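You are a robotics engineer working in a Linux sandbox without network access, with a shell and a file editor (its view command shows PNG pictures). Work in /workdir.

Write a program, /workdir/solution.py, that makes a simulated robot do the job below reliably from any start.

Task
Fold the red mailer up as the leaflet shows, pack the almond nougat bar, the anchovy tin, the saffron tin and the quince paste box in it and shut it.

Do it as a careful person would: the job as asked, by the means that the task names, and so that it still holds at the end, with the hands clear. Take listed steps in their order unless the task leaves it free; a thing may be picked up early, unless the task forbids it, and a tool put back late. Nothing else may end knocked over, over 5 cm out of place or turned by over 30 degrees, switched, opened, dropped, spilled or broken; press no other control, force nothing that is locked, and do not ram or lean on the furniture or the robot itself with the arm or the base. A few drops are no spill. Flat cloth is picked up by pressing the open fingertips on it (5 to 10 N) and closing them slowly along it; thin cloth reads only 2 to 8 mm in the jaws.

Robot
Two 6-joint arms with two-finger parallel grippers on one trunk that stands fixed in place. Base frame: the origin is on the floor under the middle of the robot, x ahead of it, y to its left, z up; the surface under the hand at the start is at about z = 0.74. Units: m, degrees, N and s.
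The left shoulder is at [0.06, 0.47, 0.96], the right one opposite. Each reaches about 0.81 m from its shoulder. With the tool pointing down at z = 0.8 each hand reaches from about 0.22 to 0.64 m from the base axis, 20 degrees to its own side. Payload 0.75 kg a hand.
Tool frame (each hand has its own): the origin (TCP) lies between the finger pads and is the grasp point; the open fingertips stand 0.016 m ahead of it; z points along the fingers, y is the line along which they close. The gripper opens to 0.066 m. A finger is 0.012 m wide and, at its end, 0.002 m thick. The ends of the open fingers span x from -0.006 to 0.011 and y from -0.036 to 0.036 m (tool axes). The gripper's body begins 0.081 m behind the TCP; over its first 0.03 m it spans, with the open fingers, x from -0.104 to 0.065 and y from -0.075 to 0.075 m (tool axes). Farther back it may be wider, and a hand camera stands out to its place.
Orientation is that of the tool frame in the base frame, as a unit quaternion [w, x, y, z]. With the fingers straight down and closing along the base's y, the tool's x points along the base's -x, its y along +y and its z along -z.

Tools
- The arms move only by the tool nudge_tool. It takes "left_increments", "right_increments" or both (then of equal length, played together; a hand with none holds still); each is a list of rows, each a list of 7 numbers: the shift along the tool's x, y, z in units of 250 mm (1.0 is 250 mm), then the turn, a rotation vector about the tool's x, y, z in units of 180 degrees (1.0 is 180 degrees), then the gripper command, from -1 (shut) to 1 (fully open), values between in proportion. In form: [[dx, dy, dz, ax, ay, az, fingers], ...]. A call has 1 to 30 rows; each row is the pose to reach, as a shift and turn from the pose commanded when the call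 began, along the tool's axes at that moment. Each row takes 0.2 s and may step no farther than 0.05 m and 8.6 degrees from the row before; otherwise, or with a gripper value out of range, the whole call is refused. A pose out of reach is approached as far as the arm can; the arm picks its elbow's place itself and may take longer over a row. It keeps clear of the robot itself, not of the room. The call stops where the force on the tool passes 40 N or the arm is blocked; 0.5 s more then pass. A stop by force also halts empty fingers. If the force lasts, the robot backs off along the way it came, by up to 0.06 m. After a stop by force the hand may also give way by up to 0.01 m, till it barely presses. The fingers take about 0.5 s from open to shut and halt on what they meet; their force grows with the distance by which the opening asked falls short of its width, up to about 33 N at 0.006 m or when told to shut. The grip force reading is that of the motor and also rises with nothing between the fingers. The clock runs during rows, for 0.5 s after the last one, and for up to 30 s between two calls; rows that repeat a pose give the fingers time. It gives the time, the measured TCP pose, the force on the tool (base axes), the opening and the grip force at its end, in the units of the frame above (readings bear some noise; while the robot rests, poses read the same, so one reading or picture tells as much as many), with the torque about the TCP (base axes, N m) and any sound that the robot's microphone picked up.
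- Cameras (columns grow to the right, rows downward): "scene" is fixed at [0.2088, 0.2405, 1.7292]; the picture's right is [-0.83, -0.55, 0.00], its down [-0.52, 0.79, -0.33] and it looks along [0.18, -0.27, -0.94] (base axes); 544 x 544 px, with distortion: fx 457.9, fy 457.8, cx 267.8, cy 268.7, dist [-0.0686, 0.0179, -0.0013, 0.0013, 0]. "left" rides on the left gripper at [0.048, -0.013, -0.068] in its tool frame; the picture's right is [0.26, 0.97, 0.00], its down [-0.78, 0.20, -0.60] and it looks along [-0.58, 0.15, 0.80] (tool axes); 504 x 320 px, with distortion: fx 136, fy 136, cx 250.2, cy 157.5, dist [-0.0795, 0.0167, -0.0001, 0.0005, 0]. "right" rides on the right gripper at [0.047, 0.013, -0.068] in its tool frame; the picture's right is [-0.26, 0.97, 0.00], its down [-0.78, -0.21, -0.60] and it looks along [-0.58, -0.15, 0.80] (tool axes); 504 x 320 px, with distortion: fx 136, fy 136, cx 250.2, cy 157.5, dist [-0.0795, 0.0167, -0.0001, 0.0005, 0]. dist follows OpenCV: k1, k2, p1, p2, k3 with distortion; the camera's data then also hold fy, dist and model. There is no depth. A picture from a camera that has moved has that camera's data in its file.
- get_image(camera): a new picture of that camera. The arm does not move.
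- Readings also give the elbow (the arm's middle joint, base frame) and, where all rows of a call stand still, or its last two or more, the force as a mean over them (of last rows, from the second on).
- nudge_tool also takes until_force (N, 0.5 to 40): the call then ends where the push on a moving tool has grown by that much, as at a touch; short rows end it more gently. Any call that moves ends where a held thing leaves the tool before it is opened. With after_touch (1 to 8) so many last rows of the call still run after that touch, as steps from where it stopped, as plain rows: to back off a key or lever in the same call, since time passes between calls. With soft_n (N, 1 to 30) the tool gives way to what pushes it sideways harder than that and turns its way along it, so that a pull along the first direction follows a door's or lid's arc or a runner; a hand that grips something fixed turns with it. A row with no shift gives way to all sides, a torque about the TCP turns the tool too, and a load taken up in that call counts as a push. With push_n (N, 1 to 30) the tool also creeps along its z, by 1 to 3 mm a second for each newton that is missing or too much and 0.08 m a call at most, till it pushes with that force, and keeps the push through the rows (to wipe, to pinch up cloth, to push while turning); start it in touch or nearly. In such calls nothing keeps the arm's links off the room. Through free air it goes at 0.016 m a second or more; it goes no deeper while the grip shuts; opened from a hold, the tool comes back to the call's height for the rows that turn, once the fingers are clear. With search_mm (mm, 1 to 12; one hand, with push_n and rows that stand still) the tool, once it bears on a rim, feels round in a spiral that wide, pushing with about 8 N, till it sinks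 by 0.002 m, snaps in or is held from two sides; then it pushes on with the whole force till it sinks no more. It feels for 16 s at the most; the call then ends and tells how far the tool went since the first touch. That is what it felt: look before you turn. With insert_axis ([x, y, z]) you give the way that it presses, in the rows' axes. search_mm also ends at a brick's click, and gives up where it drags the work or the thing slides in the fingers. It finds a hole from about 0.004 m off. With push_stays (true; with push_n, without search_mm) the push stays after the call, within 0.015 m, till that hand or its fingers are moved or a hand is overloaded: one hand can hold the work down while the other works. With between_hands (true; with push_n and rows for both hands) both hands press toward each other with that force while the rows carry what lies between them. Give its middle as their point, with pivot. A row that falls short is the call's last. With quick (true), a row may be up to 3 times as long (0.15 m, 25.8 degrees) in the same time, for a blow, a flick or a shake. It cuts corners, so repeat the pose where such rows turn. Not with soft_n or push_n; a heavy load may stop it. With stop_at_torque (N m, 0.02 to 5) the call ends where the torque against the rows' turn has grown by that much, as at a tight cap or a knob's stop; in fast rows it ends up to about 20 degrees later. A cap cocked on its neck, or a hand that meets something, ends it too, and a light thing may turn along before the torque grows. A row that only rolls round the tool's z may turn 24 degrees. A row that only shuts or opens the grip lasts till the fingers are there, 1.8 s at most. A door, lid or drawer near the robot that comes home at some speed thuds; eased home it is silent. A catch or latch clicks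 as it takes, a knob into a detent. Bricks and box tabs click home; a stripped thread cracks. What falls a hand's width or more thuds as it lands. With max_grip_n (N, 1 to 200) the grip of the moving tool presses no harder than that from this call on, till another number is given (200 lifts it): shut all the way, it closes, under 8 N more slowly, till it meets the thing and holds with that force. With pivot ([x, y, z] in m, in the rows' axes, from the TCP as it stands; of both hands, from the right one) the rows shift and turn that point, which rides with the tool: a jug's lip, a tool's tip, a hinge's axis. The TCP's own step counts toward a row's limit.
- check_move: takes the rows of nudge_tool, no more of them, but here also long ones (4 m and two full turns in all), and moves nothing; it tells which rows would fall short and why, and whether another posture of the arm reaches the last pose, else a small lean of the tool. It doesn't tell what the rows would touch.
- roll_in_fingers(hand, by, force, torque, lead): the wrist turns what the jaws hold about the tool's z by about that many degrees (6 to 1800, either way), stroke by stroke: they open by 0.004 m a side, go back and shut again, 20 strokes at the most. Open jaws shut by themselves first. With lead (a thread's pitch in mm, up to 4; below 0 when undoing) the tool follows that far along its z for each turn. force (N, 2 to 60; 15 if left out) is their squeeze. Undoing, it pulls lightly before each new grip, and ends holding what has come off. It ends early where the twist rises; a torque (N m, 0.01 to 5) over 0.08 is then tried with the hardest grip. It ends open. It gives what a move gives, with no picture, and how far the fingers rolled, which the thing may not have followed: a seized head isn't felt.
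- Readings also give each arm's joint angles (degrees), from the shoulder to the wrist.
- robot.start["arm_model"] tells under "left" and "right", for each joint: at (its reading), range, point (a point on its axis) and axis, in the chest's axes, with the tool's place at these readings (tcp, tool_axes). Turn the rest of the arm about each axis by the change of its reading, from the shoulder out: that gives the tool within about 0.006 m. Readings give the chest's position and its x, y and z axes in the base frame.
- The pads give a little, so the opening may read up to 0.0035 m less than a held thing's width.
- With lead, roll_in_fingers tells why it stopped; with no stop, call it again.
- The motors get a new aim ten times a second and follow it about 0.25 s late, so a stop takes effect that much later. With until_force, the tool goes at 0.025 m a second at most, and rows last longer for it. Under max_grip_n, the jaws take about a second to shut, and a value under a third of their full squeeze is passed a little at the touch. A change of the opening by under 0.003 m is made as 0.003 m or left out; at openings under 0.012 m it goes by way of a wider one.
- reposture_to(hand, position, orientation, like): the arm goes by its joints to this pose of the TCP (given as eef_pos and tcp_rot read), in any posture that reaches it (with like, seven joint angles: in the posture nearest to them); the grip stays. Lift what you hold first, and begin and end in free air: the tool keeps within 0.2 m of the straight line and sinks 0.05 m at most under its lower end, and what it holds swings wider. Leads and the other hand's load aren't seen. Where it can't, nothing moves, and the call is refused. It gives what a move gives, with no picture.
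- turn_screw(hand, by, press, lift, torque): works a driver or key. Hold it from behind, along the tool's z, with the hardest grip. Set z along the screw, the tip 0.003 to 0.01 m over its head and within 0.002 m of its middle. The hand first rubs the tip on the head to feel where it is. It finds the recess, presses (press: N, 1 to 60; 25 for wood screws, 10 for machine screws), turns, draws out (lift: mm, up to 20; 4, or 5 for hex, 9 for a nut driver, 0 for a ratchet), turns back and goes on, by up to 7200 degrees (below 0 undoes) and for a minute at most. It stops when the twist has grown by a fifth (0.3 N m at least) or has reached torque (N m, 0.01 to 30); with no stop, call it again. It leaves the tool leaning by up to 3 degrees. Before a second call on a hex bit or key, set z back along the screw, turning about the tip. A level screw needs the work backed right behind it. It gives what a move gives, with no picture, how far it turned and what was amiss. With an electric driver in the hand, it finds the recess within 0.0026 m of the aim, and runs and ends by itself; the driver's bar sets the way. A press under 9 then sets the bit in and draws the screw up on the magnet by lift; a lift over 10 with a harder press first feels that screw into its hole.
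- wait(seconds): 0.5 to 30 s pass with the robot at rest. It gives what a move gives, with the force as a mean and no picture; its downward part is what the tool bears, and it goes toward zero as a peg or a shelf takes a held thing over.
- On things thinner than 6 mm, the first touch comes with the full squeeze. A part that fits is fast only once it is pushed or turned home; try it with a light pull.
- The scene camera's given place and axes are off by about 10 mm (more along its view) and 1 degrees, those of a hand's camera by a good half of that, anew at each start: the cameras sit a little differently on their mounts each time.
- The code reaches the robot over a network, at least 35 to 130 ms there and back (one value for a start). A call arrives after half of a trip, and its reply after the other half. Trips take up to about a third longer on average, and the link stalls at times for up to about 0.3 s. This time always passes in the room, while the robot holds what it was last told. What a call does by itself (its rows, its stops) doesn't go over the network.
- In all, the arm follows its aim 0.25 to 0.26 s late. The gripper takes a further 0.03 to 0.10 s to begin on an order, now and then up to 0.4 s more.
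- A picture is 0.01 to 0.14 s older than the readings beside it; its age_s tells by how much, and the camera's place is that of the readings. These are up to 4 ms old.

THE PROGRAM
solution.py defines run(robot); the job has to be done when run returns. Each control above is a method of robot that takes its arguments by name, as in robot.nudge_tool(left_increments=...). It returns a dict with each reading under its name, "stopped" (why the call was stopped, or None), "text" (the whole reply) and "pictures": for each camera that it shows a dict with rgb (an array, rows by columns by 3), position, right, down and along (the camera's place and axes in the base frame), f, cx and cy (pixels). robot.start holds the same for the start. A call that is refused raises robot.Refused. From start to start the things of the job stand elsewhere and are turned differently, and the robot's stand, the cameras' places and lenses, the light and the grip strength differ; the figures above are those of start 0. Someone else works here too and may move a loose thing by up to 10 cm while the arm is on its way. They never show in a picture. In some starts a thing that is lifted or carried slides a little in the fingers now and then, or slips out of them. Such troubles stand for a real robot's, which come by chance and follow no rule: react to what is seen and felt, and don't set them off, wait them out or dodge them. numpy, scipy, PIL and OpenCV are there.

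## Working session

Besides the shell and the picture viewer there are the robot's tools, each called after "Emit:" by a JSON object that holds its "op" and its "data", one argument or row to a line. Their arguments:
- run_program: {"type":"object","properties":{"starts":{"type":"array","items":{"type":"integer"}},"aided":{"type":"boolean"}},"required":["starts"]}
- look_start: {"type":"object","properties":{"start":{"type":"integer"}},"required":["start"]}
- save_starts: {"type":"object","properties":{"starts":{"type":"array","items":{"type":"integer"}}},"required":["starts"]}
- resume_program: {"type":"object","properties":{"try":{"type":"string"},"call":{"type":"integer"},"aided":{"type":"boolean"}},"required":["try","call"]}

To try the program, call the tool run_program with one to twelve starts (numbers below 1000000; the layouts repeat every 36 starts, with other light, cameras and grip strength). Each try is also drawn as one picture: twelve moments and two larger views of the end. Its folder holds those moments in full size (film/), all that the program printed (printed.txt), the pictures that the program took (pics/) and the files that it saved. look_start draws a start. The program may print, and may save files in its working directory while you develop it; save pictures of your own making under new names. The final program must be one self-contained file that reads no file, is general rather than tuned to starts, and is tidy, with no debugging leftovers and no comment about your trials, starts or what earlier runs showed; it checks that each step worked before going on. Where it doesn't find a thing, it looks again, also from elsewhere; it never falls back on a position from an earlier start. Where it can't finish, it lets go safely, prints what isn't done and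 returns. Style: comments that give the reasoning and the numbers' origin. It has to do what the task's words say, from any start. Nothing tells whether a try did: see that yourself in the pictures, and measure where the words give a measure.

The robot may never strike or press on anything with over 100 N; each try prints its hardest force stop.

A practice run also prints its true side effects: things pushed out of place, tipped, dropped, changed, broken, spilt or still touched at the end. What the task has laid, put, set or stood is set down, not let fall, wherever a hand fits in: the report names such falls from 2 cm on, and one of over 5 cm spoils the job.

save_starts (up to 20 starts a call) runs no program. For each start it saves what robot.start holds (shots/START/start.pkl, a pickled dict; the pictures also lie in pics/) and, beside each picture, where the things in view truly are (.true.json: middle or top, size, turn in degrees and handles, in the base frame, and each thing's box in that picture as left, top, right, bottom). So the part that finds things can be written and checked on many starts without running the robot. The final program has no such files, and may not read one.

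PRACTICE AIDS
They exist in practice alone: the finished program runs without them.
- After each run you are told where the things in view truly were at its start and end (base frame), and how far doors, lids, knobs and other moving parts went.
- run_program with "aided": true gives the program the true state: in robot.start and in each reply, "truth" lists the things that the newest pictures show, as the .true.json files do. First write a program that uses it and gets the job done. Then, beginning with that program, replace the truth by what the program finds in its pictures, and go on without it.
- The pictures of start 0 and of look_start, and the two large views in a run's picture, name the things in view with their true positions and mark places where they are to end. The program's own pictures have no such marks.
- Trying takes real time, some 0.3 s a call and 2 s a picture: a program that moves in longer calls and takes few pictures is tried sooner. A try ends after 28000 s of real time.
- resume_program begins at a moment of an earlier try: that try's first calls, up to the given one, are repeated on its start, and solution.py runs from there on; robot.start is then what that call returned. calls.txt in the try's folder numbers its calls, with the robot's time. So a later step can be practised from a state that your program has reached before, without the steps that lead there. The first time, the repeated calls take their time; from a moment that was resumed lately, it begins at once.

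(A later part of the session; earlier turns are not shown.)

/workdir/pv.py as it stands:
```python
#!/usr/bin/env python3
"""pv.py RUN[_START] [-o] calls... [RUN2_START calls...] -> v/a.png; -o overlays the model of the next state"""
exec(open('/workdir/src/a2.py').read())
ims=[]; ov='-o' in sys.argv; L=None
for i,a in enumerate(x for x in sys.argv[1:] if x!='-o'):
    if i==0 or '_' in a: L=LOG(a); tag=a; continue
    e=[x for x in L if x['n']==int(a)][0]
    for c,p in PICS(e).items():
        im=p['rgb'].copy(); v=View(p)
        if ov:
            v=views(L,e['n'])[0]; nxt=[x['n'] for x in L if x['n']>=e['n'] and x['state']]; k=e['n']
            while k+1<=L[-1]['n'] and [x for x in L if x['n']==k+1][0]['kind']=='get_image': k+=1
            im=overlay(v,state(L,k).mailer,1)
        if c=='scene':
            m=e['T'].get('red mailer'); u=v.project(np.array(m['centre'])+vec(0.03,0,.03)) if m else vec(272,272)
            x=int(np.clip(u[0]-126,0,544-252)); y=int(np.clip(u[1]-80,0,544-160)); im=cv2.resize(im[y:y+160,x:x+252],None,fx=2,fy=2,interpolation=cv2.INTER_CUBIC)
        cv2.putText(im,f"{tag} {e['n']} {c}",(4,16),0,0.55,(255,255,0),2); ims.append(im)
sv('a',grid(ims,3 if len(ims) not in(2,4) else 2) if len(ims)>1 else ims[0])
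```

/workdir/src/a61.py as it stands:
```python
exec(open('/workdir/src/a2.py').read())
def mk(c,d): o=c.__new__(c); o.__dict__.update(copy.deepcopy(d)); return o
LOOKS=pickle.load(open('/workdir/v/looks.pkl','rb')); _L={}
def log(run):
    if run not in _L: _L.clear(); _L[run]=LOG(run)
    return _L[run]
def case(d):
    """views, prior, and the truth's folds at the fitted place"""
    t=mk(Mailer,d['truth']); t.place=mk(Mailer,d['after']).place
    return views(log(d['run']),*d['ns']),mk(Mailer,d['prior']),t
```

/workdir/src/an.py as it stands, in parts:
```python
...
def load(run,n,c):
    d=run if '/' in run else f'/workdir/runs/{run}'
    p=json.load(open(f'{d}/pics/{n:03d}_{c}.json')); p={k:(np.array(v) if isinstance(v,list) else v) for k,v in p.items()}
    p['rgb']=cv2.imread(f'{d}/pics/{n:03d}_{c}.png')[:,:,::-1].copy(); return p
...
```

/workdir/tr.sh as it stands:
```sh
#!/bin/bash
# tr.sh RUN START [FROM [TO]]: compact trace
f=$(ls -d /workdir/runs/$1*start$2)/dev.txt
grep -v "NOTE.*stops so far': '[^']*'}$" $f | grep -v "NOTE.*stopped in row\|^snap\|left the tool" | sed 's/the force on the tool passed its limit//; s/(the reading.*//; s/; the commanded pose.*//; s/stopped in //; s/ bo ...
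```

View /workdir/v/a.png

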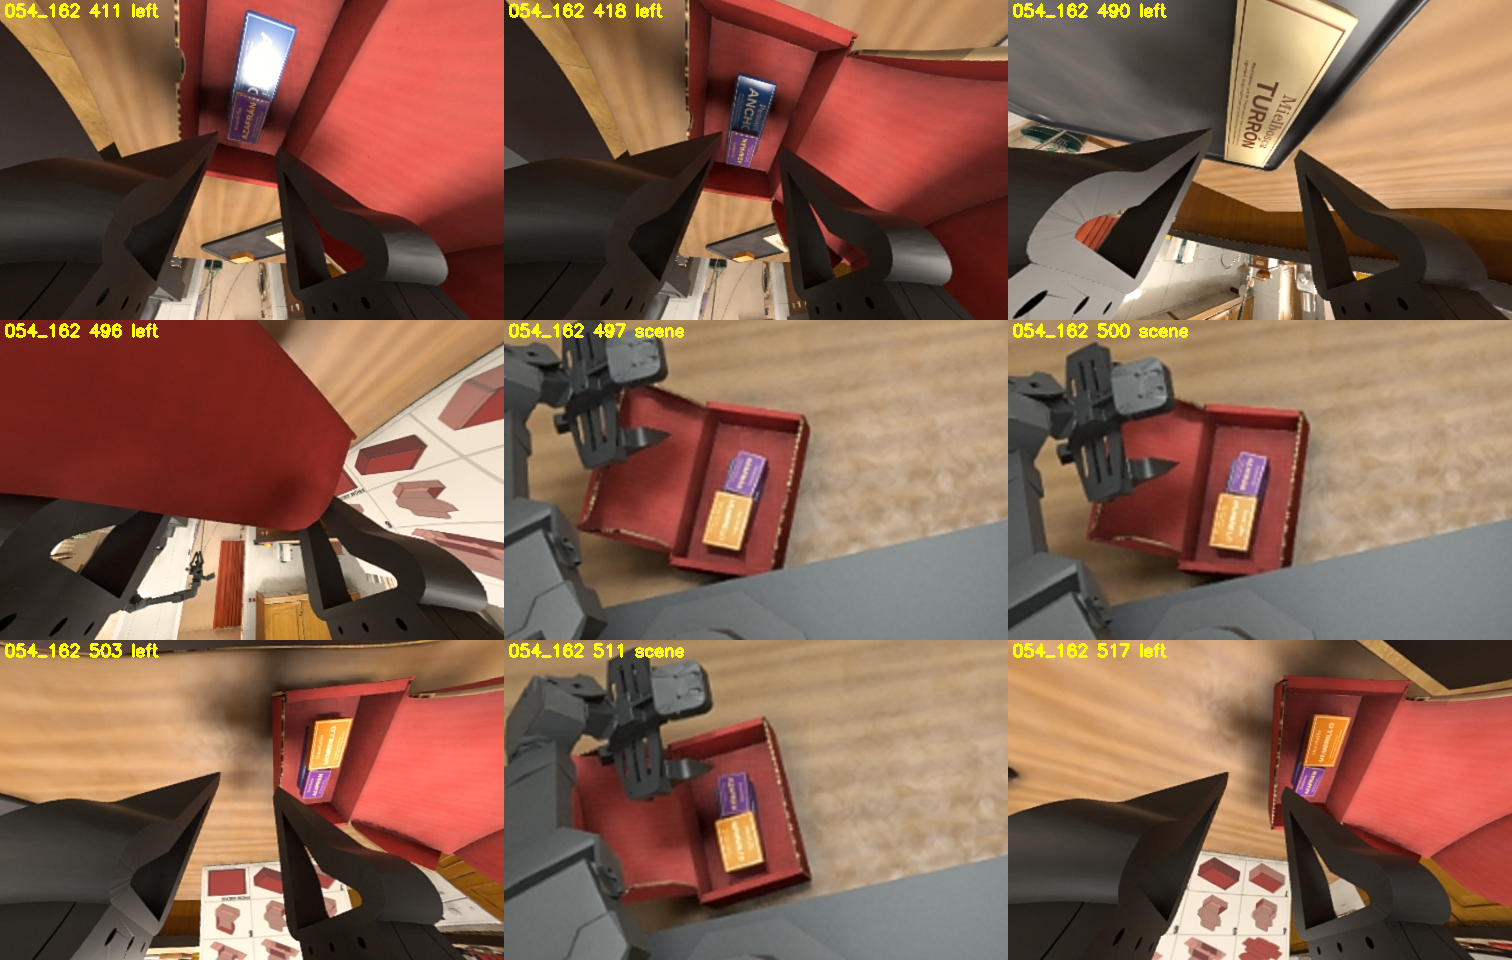

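```bash
cd /workdir && export OMP_NUM_THREADS=1 && ./tr.sh 054 173 280 350; ./tr.sh 054 157 285 335; cat > /tmp/q.py <<'E'
import pickle,sys,numpy as np
for r,a,b in (('054_start173',298,326),('054_start157',303,322)):
    L=pickle.load(open(f'/workdir/runs/{r}/log.pkl','rb'))
    for e in L:
        if a<=e['n']<=b:
            x=e['r']; m=e['T'].get('red mailer')
            print(e['n'],e['kind'][:6],x.get('time'),np.round(x.get('left_eef_pos',[0]),3),np.round(x.get('left_wrist_force',[0])),np.round(x.get('right_eef_pos',[0]),3),np.round(x.get('right_wrist_force',[0])),x.get('left_grip_width'),(x.get('stopped') or '')[:50],m['centre'][:2],m['yaw'])
E
python3 /tmp/q.py
```

```text
  #287 survey 0.399 0.183 -181 err 4 -9 -1 ag 0.83 RR 47/54, RI 4/-1
 >287 roll_flap right 
  NOTE 294 {'heard': 'click, click'}
  #300 survey 0.401 0.183 -182 err 4 -8 -1 ag 0.90 RO 90/88, RR 80/84
#300 fold_in right wing t=699
  #312 survey 0.425 0.192 -196 err 3 -5 0 ag 0.85 RBE 90/90, RW 7/11
#312 fold_in right wing t=724
 >312 drag [0.405, 0.175, -181.0] 
  #320 drag 0.424 0.193 -196 err 3 -7 -1 ag 0.87 RFE 90/90, RI 99/100
  #328 survey 0.402 0.184 -181 err 3 -5 -1 ag 0.83 
  #332 hold_down 0.402 0.184 -181 err 2 -4 -1 ag 0.82 
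  #348 survey 0.404 0.184 -182 err 4 -7 -1 ag 0.87 LR 82/80, LI 97/100, RW 88/92
#348 fold_in left wing t=799
 >348 drag [0.41, 0.175, -172.986] [0.41, 0.175, -5.0] [0.35, 0.145, -5.0] 
  #285 survey 0.411 0.121 -184 err -2 -3 -0 ag 0.85 RW 100/102
#285 fold_in left wing t=658
 >285 drag [0.41, 0.15, -174.026] [0.41, 0.15, -5.0] [0.35, 0.095, -5.0] 
  #293 drag 0.411 0.121 -184 err -1 -4 -0 ag 0.74 RFE 90/90, RI 99/100
  #303 survey 0.348 0.097 -5 err 2 -4 0 ag 0.79 
  #307 hold_down 0.348 0.097 -5 err 1 -1 0 ag 0.79 
  #321 survey 0.347 0.098 -5 err 1 -3 1 ag 0.75 LW 93/28
#321 fold_in left wing t=740
  #333 survey 0.347 0.098 -4 err 0 -3 -0 ag 0.80 LW 99/102
#333 fold_tuck_flap t=770
298 repost 699.1 [0.432 0.356 0.9  ] [-0.  1.  2.] [0.425 0.074 0.821] [ 6.  3. 21.] 0.0659  [0.401, 0.183] 88.0
299 get_im None [0] [0] [0] [0] None  [0.401, 0.183] 88.0
300 get_im None [0] [0] [0] [0] None  [0.401, 0.183] 88.0
301 repost 704.1 [0.314 0.383 0.904] [ 3. -1.  3.] [0.425 0.074 0.821] [-1. -5. 21.] 0.0659  [0.401, 0.183] 88.0
302 nudge_ 705.3 [0.312 0.383 0.903] [ 3. -0.  0.] [0.425 0.074 0.821] [-1. -5. 21.] 0.0202  [0.401, 0.183] 88.0
303 nudge_ 707.1 [0.307 0.318 0.838] [ 6.  1. -3.] [0.425 0.074 0.821] [-0. -4. 21.] 0.0202  [0.401, 0.183] 88.0
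304 nudge_ 709.6 [0.343 0.281 0.839] [ 3.  6. -7.] [0.425 0.074 0.821] [-0. -3. 23.] 0.0459  [0.418, 0.19] 78.0
305 nudge_ 712.0 [0.347 0.262 0.842] [-7.  2.  4.] [0.425 0.074 0.821] [ 1. -4. 21.] 0.0068  [0.419, 0.19] 78.0
306 wait 714.6 [0.348 0.262 0.842] [-6.  1.  4.] [0.425 0.074 0.821] [ 1. -3. 20.] 0.0068  [0.419, 0.19] 78.0
307 nudge_ 716.3 [0.351 0.277 0.84 ] [-8. -2.  4.] [0.425 0.074 0.821] [ 1. -2. 21.] 0.0315  [0.423, 0.191] 75.0
308 nudge_ 718.5 [0.352 0.352 0.836] [-6. -3.  5.] [0.424 0.074 0.821] [ 6.  2. 22.] 0.0445  [0.425, 0.192] 74.0
309 nudge_ 723.1 [0.418 0.386 0.874] [-2. -1. -6.] [0.424 0.074 0.821] [ 5.  1. 22.] 0.066  [0.425, 0.192] 74.0
310 nudge_ 724.5 [0.429 0.392 0.883] [-1. -2. -5.] [0.424 0.074 0.821] [ 4.  0. 20.] 0.066  [0.425, 0.192] 74.0
311 get_im None [0] [0] [0] [0] None  [0.425, 0.192] 74.0
312 get_im None [0] [0] [0] [0] None  [0.425, 0.192] 74.0
313 nudge_ 732.0 [0.43  0.393 0.884] [-1. -1. -4.] [0.427 0.079 0.848] [ 6.  8. -4.] 0.066  [0.424, 0.193] 74.0
314 nudge_ 733.4 [0.43  0.393 0.884] [ 0. -2. -4.] [0.423 0.049 0.962] [ 2.  3. -5.] 0.066  [0.424, 0.193] 74.0
315 nudge_ 738.0 [0.431 0.393 0.885] [ 1.  0. -4.] [ 0.298 -0.411  1.002] [8. 3. 3.] 0.066  [0.424, 0.193] 74.0
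316 repost 738.9 [0.431 0.393 0.885] [ 0.  0. -4.] [ 0.296 -0.412  1.   ] [-8. -3. -4.] 0.066  [0.424, 0.193] 74.0
317 repost 742.8 [0.481 0.413 0.919] [-1. -0. -6.] [ 0.296 -0.412  1.   ] [-5. -2. -4.] 0.066  [0.424, 0.193] 74.0
318 nudge_ 744.0 [0.481 0.413 0.92 ] [ 1. -0. -6.] [ 0.296 -0.412  1.   ] [-4. -2. -3.] 0.04  [0.424, 0.193] 74.0
319 nudge_ 746.1 [0.485 0.173 0.884] [-14.  10.  -0.] [ 0.297 -0.412  1.   ] [-5. -2. -2.] 0.04  [0.424, 0.193] 74.0
320 get_im None [0] [0] [0] [0] None  [0.424, 0.193] 74.0
321 nudge_ 747.7 [0.482 0.172 0.842] [ 2. -1.  4.] [ 0.297 -0.412  1.001] [-3. -2. -2.] 0.04  [0.424, 0.193] 74.0
322 nudge_ 750.4 [0.483 0.172 0.789] [-5.  4.  3.] [ 0.297 -0.411  1.   ] [-3. -2. -2.] 0.0018  [0.425, 0.193] 74.0
323 nudge_ 752.8 [0.464 0.179 0.791] [13. -8. -4.] [ 0.297 -0.411  1.001] [-3. -0. -2.] 0.0018  [0.402, 0.184] 89.0
324 nudge_ 754.2 [0.464 0.178 0.792] [10. -8. -5.] [ 0.297 -0.411  1.001] [-3. -1. -1.] 0.0227  [0.402, 0.184] 89.0
325 nudge_ 756.8 [0.464 0.38  0.914] [12. -3. -2.] [ 0.297 -0.411  1.001] [-3. -2. -1.] 0.0227  [0.402, 0.184] 89.0
326 nudge_ 758.6 [0.396 0.358 0.894] [10. -2. -2.] [ 0.297 -0.411  1.001] [-3. -1. -1.] 0.066  [0.402, 0.184] 89.0
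303 get_im None [0] [0] [0] [0] None  [0.348, 0.097] -95.0
304 nudge_ 709.8 [0.325 0.279 0.897] [ 2. -1.  2.] [ 0.312 -0.031  0.9  ] [ -6. -10.  -0.] 0.066  [0.348, 0.097] -95.0
305 nudge_ 710.8 [0.325 0.279 0.897] [ 1. -1.  2.] [ 0.313 -0.015  0.858] [-6. -8.  3.] 0.066  [0.348, 0.097] -95.0
306 get_im None [0] [0] [0] [0] None  [0.348, 0.097] -95.0
307 get_im None [0] [0] [0] [0] None  [0.348, 0.097] -95.0
308 nudge_ 712.4 [0.324 0.28  0.897] [1. 0. 2.] [ 0.313 -0.002  0.834] [-5. -9.  2.] 0.066  [0.348, 0.097] -95.0
309 nudge_ 716.4 [0.324 0.28  0.896] [ 0. -1.  2.] [ 0.311 -0.002  0.819] [-2. -7. 27.] 0.066  [0.348, 0.097] -95.0
310 repost 719.9 [0.459 0.296 0.911] [-10.  -2.   4.] [ 0.311 -0.002  0.819] [ 2. -3. 27.] 0.066  [0.348, 0.097] -95.0
311 nudge_ 721.0 [0.459 0.296 0.911] [-3.  0.  2.] [ 0.311 -0.002  0.819] [ 1. -3. 28.] 0.0204  [0.348, 0.097] -95.0
312 nudge_ 722.9 [0.452 0.231 0.84 ] [-4.  2.  3.] [ 0.311 -0.002  0.819] [ 1. -3. 29.] 0.0204  [0.348, 0.097] -95.0
313 nudge_ 725.3 [0.409 0.197 0.844] [ 1.  3. -8.] [ 0.311 -0.002  0.819] [ 2. -4. 29.] 0.0464  [0.348, 0.097] -95.0
314 nudge_ 727.6 [0.411 0.182 0.848] [ 9. -2. -0.] [ 0.311 -0.002  0.819] [ 1. -4. 29.] 0.0069  [0.348, 0.097] -95.0
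315 wait 730.2 [0.411 0.182 0.848] [ 8. -2. -1.] [ 0.311 -0.002  0.819] [ 2. -4. 30.] 0.0069  [0.347, 0.097] -95.0
316 nudge_ 731.8 [0.402 0.197 0.844] [ 7. -2. -4.] [ 0.31  -0.002  0.819] [ 2. -2. 27.] 0.032  [0.347, 0.098] -95.0
317 nudge_ 733.9 [0.413 0.274 0.839] [-5. -1.  1.] [ 0.31  -0.002  0.819] [ 2. -2. 29.] 0.0439  [0.347, 0.098] -95.0
318 nudge_ 738.9 [0.339 0.317 0.883] [ 8.  1. -6.] [ 0.31  -0.002  0.819] [ 2. -3. 28.] 0.066  [0.347, 0.098] -95.0
319 nudge_ 740.2 [0.325 0.32  0.888] [ 5. -1. -4.] [ 0.31  -0.002  0.819] [ 3. -2. 29.] 0.066  [0.347, 0.098] -95.0
320 get_im None [0] [0] [0] [0] None  [0.347, 0.098] -95.0
321 get_im None [0] [0] [0] [0] None  [0.347, 0.098] -95.0
322 nudge_ 749.8 [0.425 0.301 0.905] [-8. -0.  4.] [ 0.31  -0.001  0.819] [ 1. -1. 28.] 0.02  [0.347, 0.098] -95.0
```

```bash
cd /workdir && export OMP_NUM_THREADS=1 && python3 pv.py 054_157 -o 320 321 332 333; cat src/a45.py | head -40; cat src/a60.py; cat src/a62.py
```

```text
exec(open('/workdir/src/a2.py').read())
def calls(run,a,z,pt=TIP,arm='left'):
    L=LOG(run)
    for e in L:
        if a<=e['n']<=z and 'left_eef_pos' in e['r'] and e['kind']!='get_image':
            b=state(L,e['n']); A=getattr(b,arm); w=e['r'][arm+'_grip_width']
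            p,R=b.where(A); o=b.mailer.point(0,0,0); ax=b.mailer.axes
            f=lambda q:(ax.T@(p+R@q-o)/MM).round(1)
            print(e['n'],e['kind'][:5],'w %.1f'%(w*1e3),'gf %.0f'%e['r'][arm+'_gripper_force'],'+',f(pad(1,w)),'-',f(pad(-1,w)),'z',(ax.T@R[:,2]).round(2),'F',(ax.T@np.array(e['r'][arm+'_wrist_force'])).round(),e['r'].get('heard',''),(e['r'].get('stopped') or '')[:40])
def tr(run,a,z,keys):
    L=LOG(run); last=None
    for e in L:
        if a<=e['n']<=z:
            T=e['T']; row=[round(T['red mailer '+TN[k]]['now'],1) if 'red mailer '+TN[k] in T else None for k in keys]
            m=T['red mailer']; row+=[round(m['centre'][0],3),round(m['centre'][1],3),round((m['yaw']+90+270)%360-270),m['tilt']]
            if row!=last: print(e['n'],e['kind'][:5],e['kw'].get('camera',''),' '.join(f'{short(k)} {v}' for k,v in zip(keys+['x','y','yaw','tilt'],row)))
            last=row
LS=['left outer','left rim','left inner','back','front','left back ear','left front ear']
RS=[k.replace('left','right') for k in LS]
def walls(T):
    m=T['red mailer']; ax=about(Z,m['yaw']+90); out=[]
    for w,k in WALLS.items():
        vals=[]
        for sd in('left','right'):
            a=ax.T@np.array(T[f'red mailer {sd} {w} ear']['axis']); a*=np.sign(a[2]) or 1
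            vals.append(round(np.degrees(np.arctan2(a[2],a[0]*k))))
        out.append(vals)
    return out
# dataset of every look() in the given runs: views, prior model, truth
exec(open('/workdir/src/a2.py').read())
import re
out=[]
for run in sorted(os.listdir('/workdir/runs')):
    if not run.startswith(('045','046','053')) or not os.path.exists(f'/workdir/runs/{run}/log.pkl'): continue
    L=LOG(run); by={e['n']:e for e in L}; step=None; sub=None
    for line in open(f'/workdir/runs/{run}/dev.txt'):
        m=re.match(r'#(\d+) (.*) t=',line)
        if m: step=m[2]; sub=''
        m=re.match(r' >(\d+) (\w+)',line)
        if m: sub=m[2]
        m=re.match(r'  #(\d+) (\w+) box',line)
        if m:
            n=int(m[1]); ns=[n]
            if n not in by or by[n]['kind']!='get_image': continue
            if by[n]['kw']['camera']=='scene': ns=[n-1,n]
            if by[ns[0]]['kind']!='get_image': continue
            try:
                b=state(L,ns[0]-1); after=state(L,n).mailer
            except Exception as e: continue
            out.append(dict(run=run,ns=ns,who=m[2],step=step,sub=sub,prior=b.mailer.__dict__,after=after.__dict__,truth=tfolds(L,n).__dict__,fixed=set(b.fixed),fresh={k for k,v in TN.items() if 'red mailer '+v in by[n]['T'] and by[n]['T']['red mailer '+v] is not by[max(ns[0]-1,L[0]['n'])]['T'].get('red mailer '+v)},cams=[by[k]['kw']['camera'] for k in ns]))
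    print(run,len(out),flush=True)
pickle.dump(out,open('/workdir/v/looks.pkl','wb'))
from collections import Counter
print(Counter((d['who'],d['step'].split()[0],d['sub']) for d in out if d['who']=='survey'))
# replay every look of the logged runs through the present code
exec(open('/workdir/src/a61.py').read())
fl=Folder.flap
def args(d,prior,fixed):
    who,step,sub=d['who'],d['step'],d['sub']; w=step.split()
    side=w[1] if len(w)>1 else ''
    if who=='lift_ear': e=f'left {w[1]} ear'; return 'lift_ear',{e:15},.005,[{e:2}]
    if who=='lift_flap': return 'lift_flap',fl(side,6,12,6),.005,[fl(side,0,1,0)]
    if who=='open_lid': return 'pre_open',{'lid':6,'tuck':6},.005,[]
    if who!='survey': return who,None,.005 if who=='drag' else .003,[]
    if w[0]=='recover': return 'recover',{n:8 for n in prior.folds},.015,[]
    if sub=='drag':
        if w[0]=='fold_in' and prior.folds[' '.join(w[1:])]==90 and ' '.join(w[1:]) not in fixed: sub=''
        elif w[0]=='fold_tuck_flap' and prior.folds['lid']==-50: sub=''
        elif w[0]=='close_up' and prior.folds['lid']==90: sub=''
        else: return 'dragged',None,.015,[]
    if sub=='fold_wall': e=f'left {w[1]} ear'; return 'wall',{w[1]:8,e:10,f'right {w[1]} ear':8},.015,[{w[1]:a,e:20} for a in(60,35,5)]
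    if w[0]=='fold_in':
        p=' '.join(w[1:]); wall=PANELS[p][0]; return 'wing' if wall=='lid' else 'ear',{p:12,wall:8 if wall=='lid' else 5},.005,[{p:a} for a in(62,35,5)]
    if sub in('raise_flap','curl_flap'): return 'raise',fl(side,8,8,3),.005,[fl(side,2,52,2),fl(side,45,5,0),fl(side,2,10,2)]
    if sub=='roll_flap': return 'roll',fl(side,8,10,10),.005,[fl(side,90,80,99.5),fl(side,50,45,60),fl(side,45,50,10),fl(side,21,52,2)]
    if w[0]=='fold_tuck_flap': return 'open',{'lid':12,'tuck':15},.005,[{'lid':-25,'tuck':45},{'lid':0,'tuck':5}]
    if w[0]=='close_up': return 'shut',{'lid':6,'tuck':6},.012,[{'lid':a,'tuck':85} for a in(70,45,20,-5,-30)]
    return 'other',None,.005,[]
def replay(i):
    d=LOOKS[i]; vs,prior,t=case(d); kind,folds,moved,oth=args(d,prior,d['fixed'])
    b=Job.__new__(Job); b.mailer=prior.copy(); b.fixed=d['fixed']; it=iter(vs); b.view=lambda arm=None: next(it); t0=time.process_time()
    b.outcomes=oth
    try: b.look([None]*len(vs),folds,moved,anywhere=d['who']=='survey')
    except Failed as e: pass
    tm=mk(Mailer,d['truth'])
    return dict(i=i,kind=kind,keys=[k for k in folds or {} if k not in d['fixed'] and k in d['fresh']],fit=b.mailer.folds,place=b.mailer.place,truth=tm.folds,tplace=tm.place,ag=b.agreement,cpu=time.process_time()-t0,run=d['run'],n=d['ns'][-1])
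def kind_of(d): return args(d,mk(Mailer,d['prior']),d['fixed'])[0]
def report(res,limit=12):
    from collections import defaultdict
    by=defaultdict(list)
    for r in res: by[r['kind']].append(r)
    for kind,rs in by.items():
        errs=defaultdict(list)
        for r in rs:
            for k in r['keys'] if kind!='recover' else []: errs[k.split()[-1] if 'ear' not in k or kind!='wall' else k.split()[0]+' ear'].append(r['fit'][k]-r['truth'][k])
        print(f"{kind} n={len(rs)} ag {np.percentile([r['ag'] for r in rs],[0,10,50])} cpu {np.mean([r['cpu'] for r in rs]):.1f}",'; '.join(f'{k} {np.median(v):.0f} |{np.percentile(np.abs(v),80):.0f} {np.abs(v).max():.0f}|' for k,v in errs.items()))
        for r in rs:
            bad=[f"{short(k)} {r['truth'][k]:.0f}/{r['fit'][k]:.0f}" for k in r['keys'] if abs(r['fit'][k]-r['truth'][k])>limit and not('rim' in k or 'inner' in k)]
            if bad and kind!='recover': print('    ',r['i'],r['run'],r['n'],*bad)
if __name__=='__main__' and len(sys.argv)>1:
    from multiprocessing import Pool
    cv2.setNumThreads(1)
    idx=[i for i,d in enumerate(LOOKS) if sys.argv[2]=='all' or kind_of(d) in sys.argv[2].split(',')]
    with Pool(2) as P: res=P.map(replay,idx,chunksize=20)
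    pickle.dump(res,open(f'/workdir/v/{sys.argv[1]}.pkl','wb')); report(res)
```

View /workdir/v/a.png

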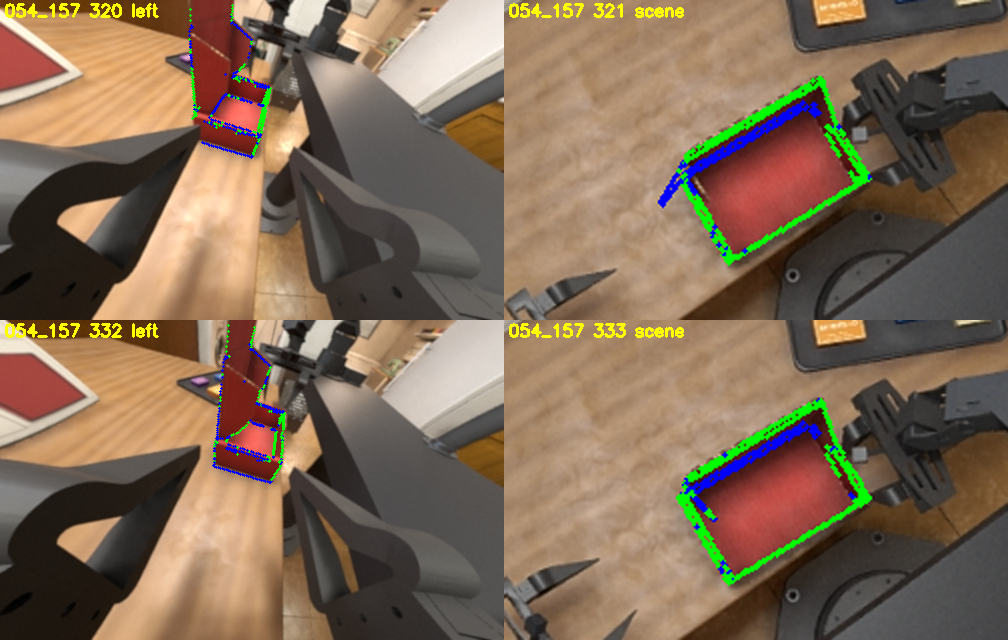

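```bash
cd /workdir && export OMP_NUM_THREADS=1 && cat > /tmp/q.py <<'E'
import pickle,sys,glob,numpy as np
for f in sorted(glob.glob('/workdir/runs/054*/log.pkl')):
    L=pickle.load(open(f,'rb')); out=[]
    # last entry before the lid's closing in which things were seen
    n=[int(l.split()[0][1:]) for l in open(f.replace('log.pkl','dev.txt')) if l.startswith('#') and 'close_up' in l][0]
    T=[e for e in L if e['n']<=n][-1]['T']; m=T['red mailer']; a=np.radians(m['yaw']+90); R=np.array([[np.cos(a),-np.sin(a)],[np.sin(a),np.cos(a)]])
    for k in('almond nougat bar','anchovy tin','saffron tin','quince paste box'):
        t=T[k]; d=(np.array(t['centre'][:2])-m['centre'][:2])@R*1e3
        out.append(f"{k[:3]} {d[0]:.0f},{d[1]:.0f} z{(t['foot_top_z'][1]-.74)*1e3:.0f} {(t['yaw']-m['yaw']+90)%180-90:.0f}°")
    print(f[-11:-8],' | '.join(out))
E
python3 /tmp/q.py; ./tr.sh 053 115 | grep -n "pack_in\|FAILED\|put_back\|recover" | head -20; grep -n "left the tool" runs/054*/dev.txt | wc -l; grep -h "STOP" runs/053_start115/dev.txt | tail -5
```

```text
144 alm -1,-4 z20 0° | anc 2,-1 z37 0° | saf 0,-34 z53 -1° | qui -0,31 z54 0°
146 alm -1,-1 z20 0° | anc -2,1 z37 0° | saf -1,-34 z53 0° | qui -3,31 z54 1°
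151 alm -1,-0 z55 -1° | anc -1,-2 z20 0° | saf -1,-36 z36 0° | qui -1,35 z37 0°
154 alm -1,-4 z55 0° | anc -2,-4 z20 1° | saf -1,-34 z36 0° | qui -2,33 z37 0°
156 alm 0,-1 z20 0° | anc -1,-0 z37 0° | saf -0,-34 z53 1° | qui -1,36 z54 0°
157 alm -2,-2 z20 0° | anc -1,2 z37 0° | saf -0,-32 z53 0° | qui -2,37 z54 0°
159 alm -1,-5 z55 1° | anc -1,-7 z20 1° | saf -0,-34 z36 0° | qui -3,36 z37 1°
162 alm -2,6 z54 0° | anc 4,6 z20 -5° | saf -2,-24 z36 -7° | qui 5,35 z37 -1°
169 alm -2,-3 z20 0° | anc -3,-2 z37 0° | saf -1,-34 z53 0° | qui -3,36 z54 0°
171 alm -3,-4 z20 1° | anc -3,-4 z37 0° | saf -2,-35 z53 1° | qui -2,35 z54 1°
173 alm -0,2 z20 -1° | anc 0,-1 z37 -1° | saf -1,-34 z53 0° | qui 1,33 z54 0°
175 alm 2,2 z20 1° | anc 3,3 z37 -1° | saf 3,-32 z53 1° | qui 2,35 z54 1°
40:  FAILED 189 Failed('row 10 (left hand):  at 40 N 
41:#189 recover t=434
76:#359 pack_in anchovy tin t=822
81:#382 pack_in quince paste t=863
85:#396 recover t=883
86: >396 put_back 
88:#405 pack_in quince paste t=900
98:#432 pack_in saffron tin t=943
103:#452 pack_in almond nougat bar t=973
107:#462 pack_in almond nougat bar t=988
109:  FAILED 466 Failed("the almond nougat bar isn't where it was") ['pack_in:1719', 'pack:1574', 'approach:1517']
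110:#466 recover t=994
112:#473 pack_in almond nougat bar t=1005
119:#491 pack_in almond nougat bar t=1041
121:  FAILED 495 Failed("the almond nougat bar isn't where it was") ['pack_in:1719', 'pack:1574', 'approach:1517']
122:#495 recover t=1046
124:#502 pack_in almond nougat bar t=1058
131:RESULT limit ('pack_in', 'almond nougat bar') t 1093.3
27
  STOP 79 stopped in row 5 (left hand): the held thing left the tool; the commanded pose is now the 
  STOP 189 stopped in row 10 (left hand): the force on the tool passed its limit at 40 N (the reading
  STOP 304 stopped in row 8 (left hand): the held thing left the tool; the commanded pose is now the 
  STOP 396 stopped in row 6 (right hand): the held thing left the tool; the commanded pose is now the
```

```bash
cd /workdir && export OMP_NUM_THREADS=1 && cat > /tmp/q.py <<'E'
import pickle,sys,numpy as np
L=pickle.load(open('/workdir/runs/053_start115/log.pkl','rb'))
for e in L:
    if 386<=e['n']<=413:
        x=e['r']; t=e['T']['quince paste box']
        print(e['n'],e['kind'][:6],x.get('time'),np.round(x.get('right_eef_pos',[0]),3),np.round(x.get('right_wrist_force',[0])),x.get('right_grip_width'),x.get('right_gripper_force'),(x.get('stopped') or '')[:50],x.get('heard',''),t['centre'],t['yaw'],t['tilt'])
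print([e for e in L if e['n']==396][0]['r']['text'][:1200])
E
python3 /tmp/q.py;  grep -h -B3 "left the tool" runs/054*/dev.txt | grep "^#\|^ >\|left the tool" | sed 's/t=.*//; s/[0-9]\+ //; s/; the comm.*//; s/\[.*//' | sort | uniq -c | sort -rn | head -20
```

```text
386 get_im None [0] [0] None None   [0.394, -0.17, 0.752] -179.0 0
387 nudge_ 869.5 [ 0.396 -0.165  0.809] [1. 2. 4.] 0.0605 0.1   [0.394, -0.17, 0.752] -179.0 0
388 get_im None [0] [0] None None   [0.394, -0.17, 0.752] -179.0 0
389 nudge_ 871.3 [ 0.396 -0.166  0.777] [-1. -1.  4.] 0.0605 0.1   [0.394, -0.17, 0.752] -179.0 0
390 nudge_ 873.9 [ 0.396 -0.167  0.776] [ 1. -0.  2.] 0.0444 10.2   [0.394, -0.167, 0.753] -179.0 0
391 nudge_ 875.0 [ 0.396 -0.167  0.807] [-0.  1. -8.] 0.0444 10.2   [0.394, -0.167, 0.784] -179.0 0
392 nudge_ 878.2 [ 0.334 -0.128  0.808] [-6. -7.  2.] 0.0444 9.3   [0.333, -0.131, 0.784] -95.0 2
393 nudge_ 879.4 [ 0.332 -0.128  0.847] [ 1.  1. -7.] 0.0444 9.8   [0.332, -0.132, 0.823] -95.0 2
394 get_im None [0] [0] None None   [0.332, -0.132, 0.823] -95.0 2
395 get_im None [0] [0] None None   [0.332, -0.132, 0.823] -95.0 2
396 nudge_ 883.4 [ 0.344 -0.024  0.852] [ 0. -1.  0.] 0.0238 0.0 stopped in row 6 (right hand): the held thing left  [0.338, -0.076, 0.748] -87.0 0
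397 nudge_ 888.4 [ 0.395 -0.164  0.788] [1. 0. 3.] 0.0 0.0   [0.338, -0.076, 0.748] -87.0 0
398 nudge_ 889.9 [ 0.395 -0.166  0.775] [-2. -3.  4.] 0.0 0.0   [0.338, -0.076, 0.748] -87.0 0
399 nudge_ 891.3 [ 0.399 -0.162  0.786] [ 3.  1. -6.] 0.0199 0.1   [0.338, -0.076, 0.748] -87.0 0
400 nudge_ 893.6 [ 0.383 -0.162  0.89 ] [ 0.  0. -7.] 0.0199 0.1   [0.338, -0.076, 0.748] -87.0 0
401 nudge_ 894.4 [ 0.383 -0.162  0.89 ] [ 1. -0. -6.] 0.0199 0.0   [0.338, -0.076, 0.748] -87.0 0
402 nudge_ 896.7 [ 0.301 -0.419  1.002] [6. 3. 1.] 0.0655 0.0   [0.338, -0.076, 0.748] -87.0 0
403 nudge_ 900.1 [ 0.301 -0.419  1.002] [6. 2. 2.] 0.0655 0.1   [0.338, -0.076, 0.748] -87.0 0
404 get_im None [0] [0] None None   [0.338, -0.076, 0.748] -87.0 0
405 get_im None [0] [0] None None   [0.338, -0.076, 0.748] -87.0 0
406 nudge_ 903.4 [ 0.28  -0.314  0.993] [-5. -6. -3.] 0.0655 0.1   [0.338, -0.076, 0.748] -87.0 0
407 get_im None [0] [0] None None   [0.338, -0.076, 0.748] -87.0 0
408 nudge_ 905.4 [ 0.396 -0.233  0.997] [-7. -7. -3.] 0.0655 0.1   [0.338, -0.076, 0.748] -87.0 0
409 get_im None [0] [0] None None   [0.338, -0.076, 0.748] -87.0 0
410 nudge_ 907.8 [ 0.497 -0.165  1.002] [-16. -10.  -5.] 0.0655 0.0   [0.338, -0.076, 0.748] -87.0 0
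411 get_im None [0] [0] None None   [0.338, -0.076, 0.748] -87.0 0
412 nudge_ 911.3 [ 0.3   -0.416  1.001] [6. 1. 3.] 0.0655 0.0   [0.338, -0.076, 0.748] -87.0 0
413 nudge_ 917.2 [ 0.3   -0.417  1.001] [5. 1. 0.] 0.0655 0.1   [0.338, -0.076, 0.748] -87.0 0
time: 883.4
left_eef_pos: [0.3059, 0.4148, 1.0039]
left_tcp_rot: [0.017, 0.092, 0.995, -0.03]
left_wrist_force: [0.8, -0.9, 0.6]
left_wrist_torque: [0.02, 0.12, -0.04]
left_grip_width: 0.0658
left_gripper_force: 0.1
left_joint angles: [10.1, -20.6, 0.0, 121.8, 3.4, 76.7, -1.3]
left_elbow: [0.011, 0.4789, 1.2619]
right_eef_pos: [0.3435, -0.0239, 0.8521]
right_tcp_rot: [0.093, -0.65, 0.75, 0.083]
right_wrist_force: [0.0, -1.3, 0.0]
right_wrist_torque: [0.06, -0.12, -0.01]
right_grip_width: 0.0238
right_gripper_force: 0.0
right_joint angles: [55.1, 33.4, 0.0, 82.7, 8.4, 51.4, -31.3]
right_elbow: [0.1831, -0.2939, 1.178]
right joints allow a turn about the tool's z of: [200.0, -140.0]
chest position: [0.0001, -0.0001, 0.96]
chest axes: [[1.0, 0.0, 0.0], [0.0, 1.0, 0.0], [0.0, 0.0, 1.0]]
stops so far: 1, the hardest at 40 N
stopped in row 6 (right hand): the held thing left the tool; the commanded pose is now the measured one
     12   STOP stopped in row 8 (left hand): the held thing left the tool
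      9 #fold_in right wing 
      7   STOP stopped in row 9 (left hand): the held thing left the tool
      5  >raise_flap right 
      2  >roll_flap right 
      2   STOP stopped in row 4 (left hand): the held thing left the tool
      1  >raise_flap left 
      1   STOP stopped in row 7 (left hand): the held thing left the tool
      1   STOP stopped in row 2 (left hand): the held thing left the tool
      1   STOP stopped in row 18 (left hand): the held thing left the tool
      1   STOP stopped in row 17 (left hand): the held thing left the tool
      1   STOP stopped in row 14 (left hand): the held thing left the tool
      1   STOP stopped in row 1 (left hand): the held thing left the tool
```

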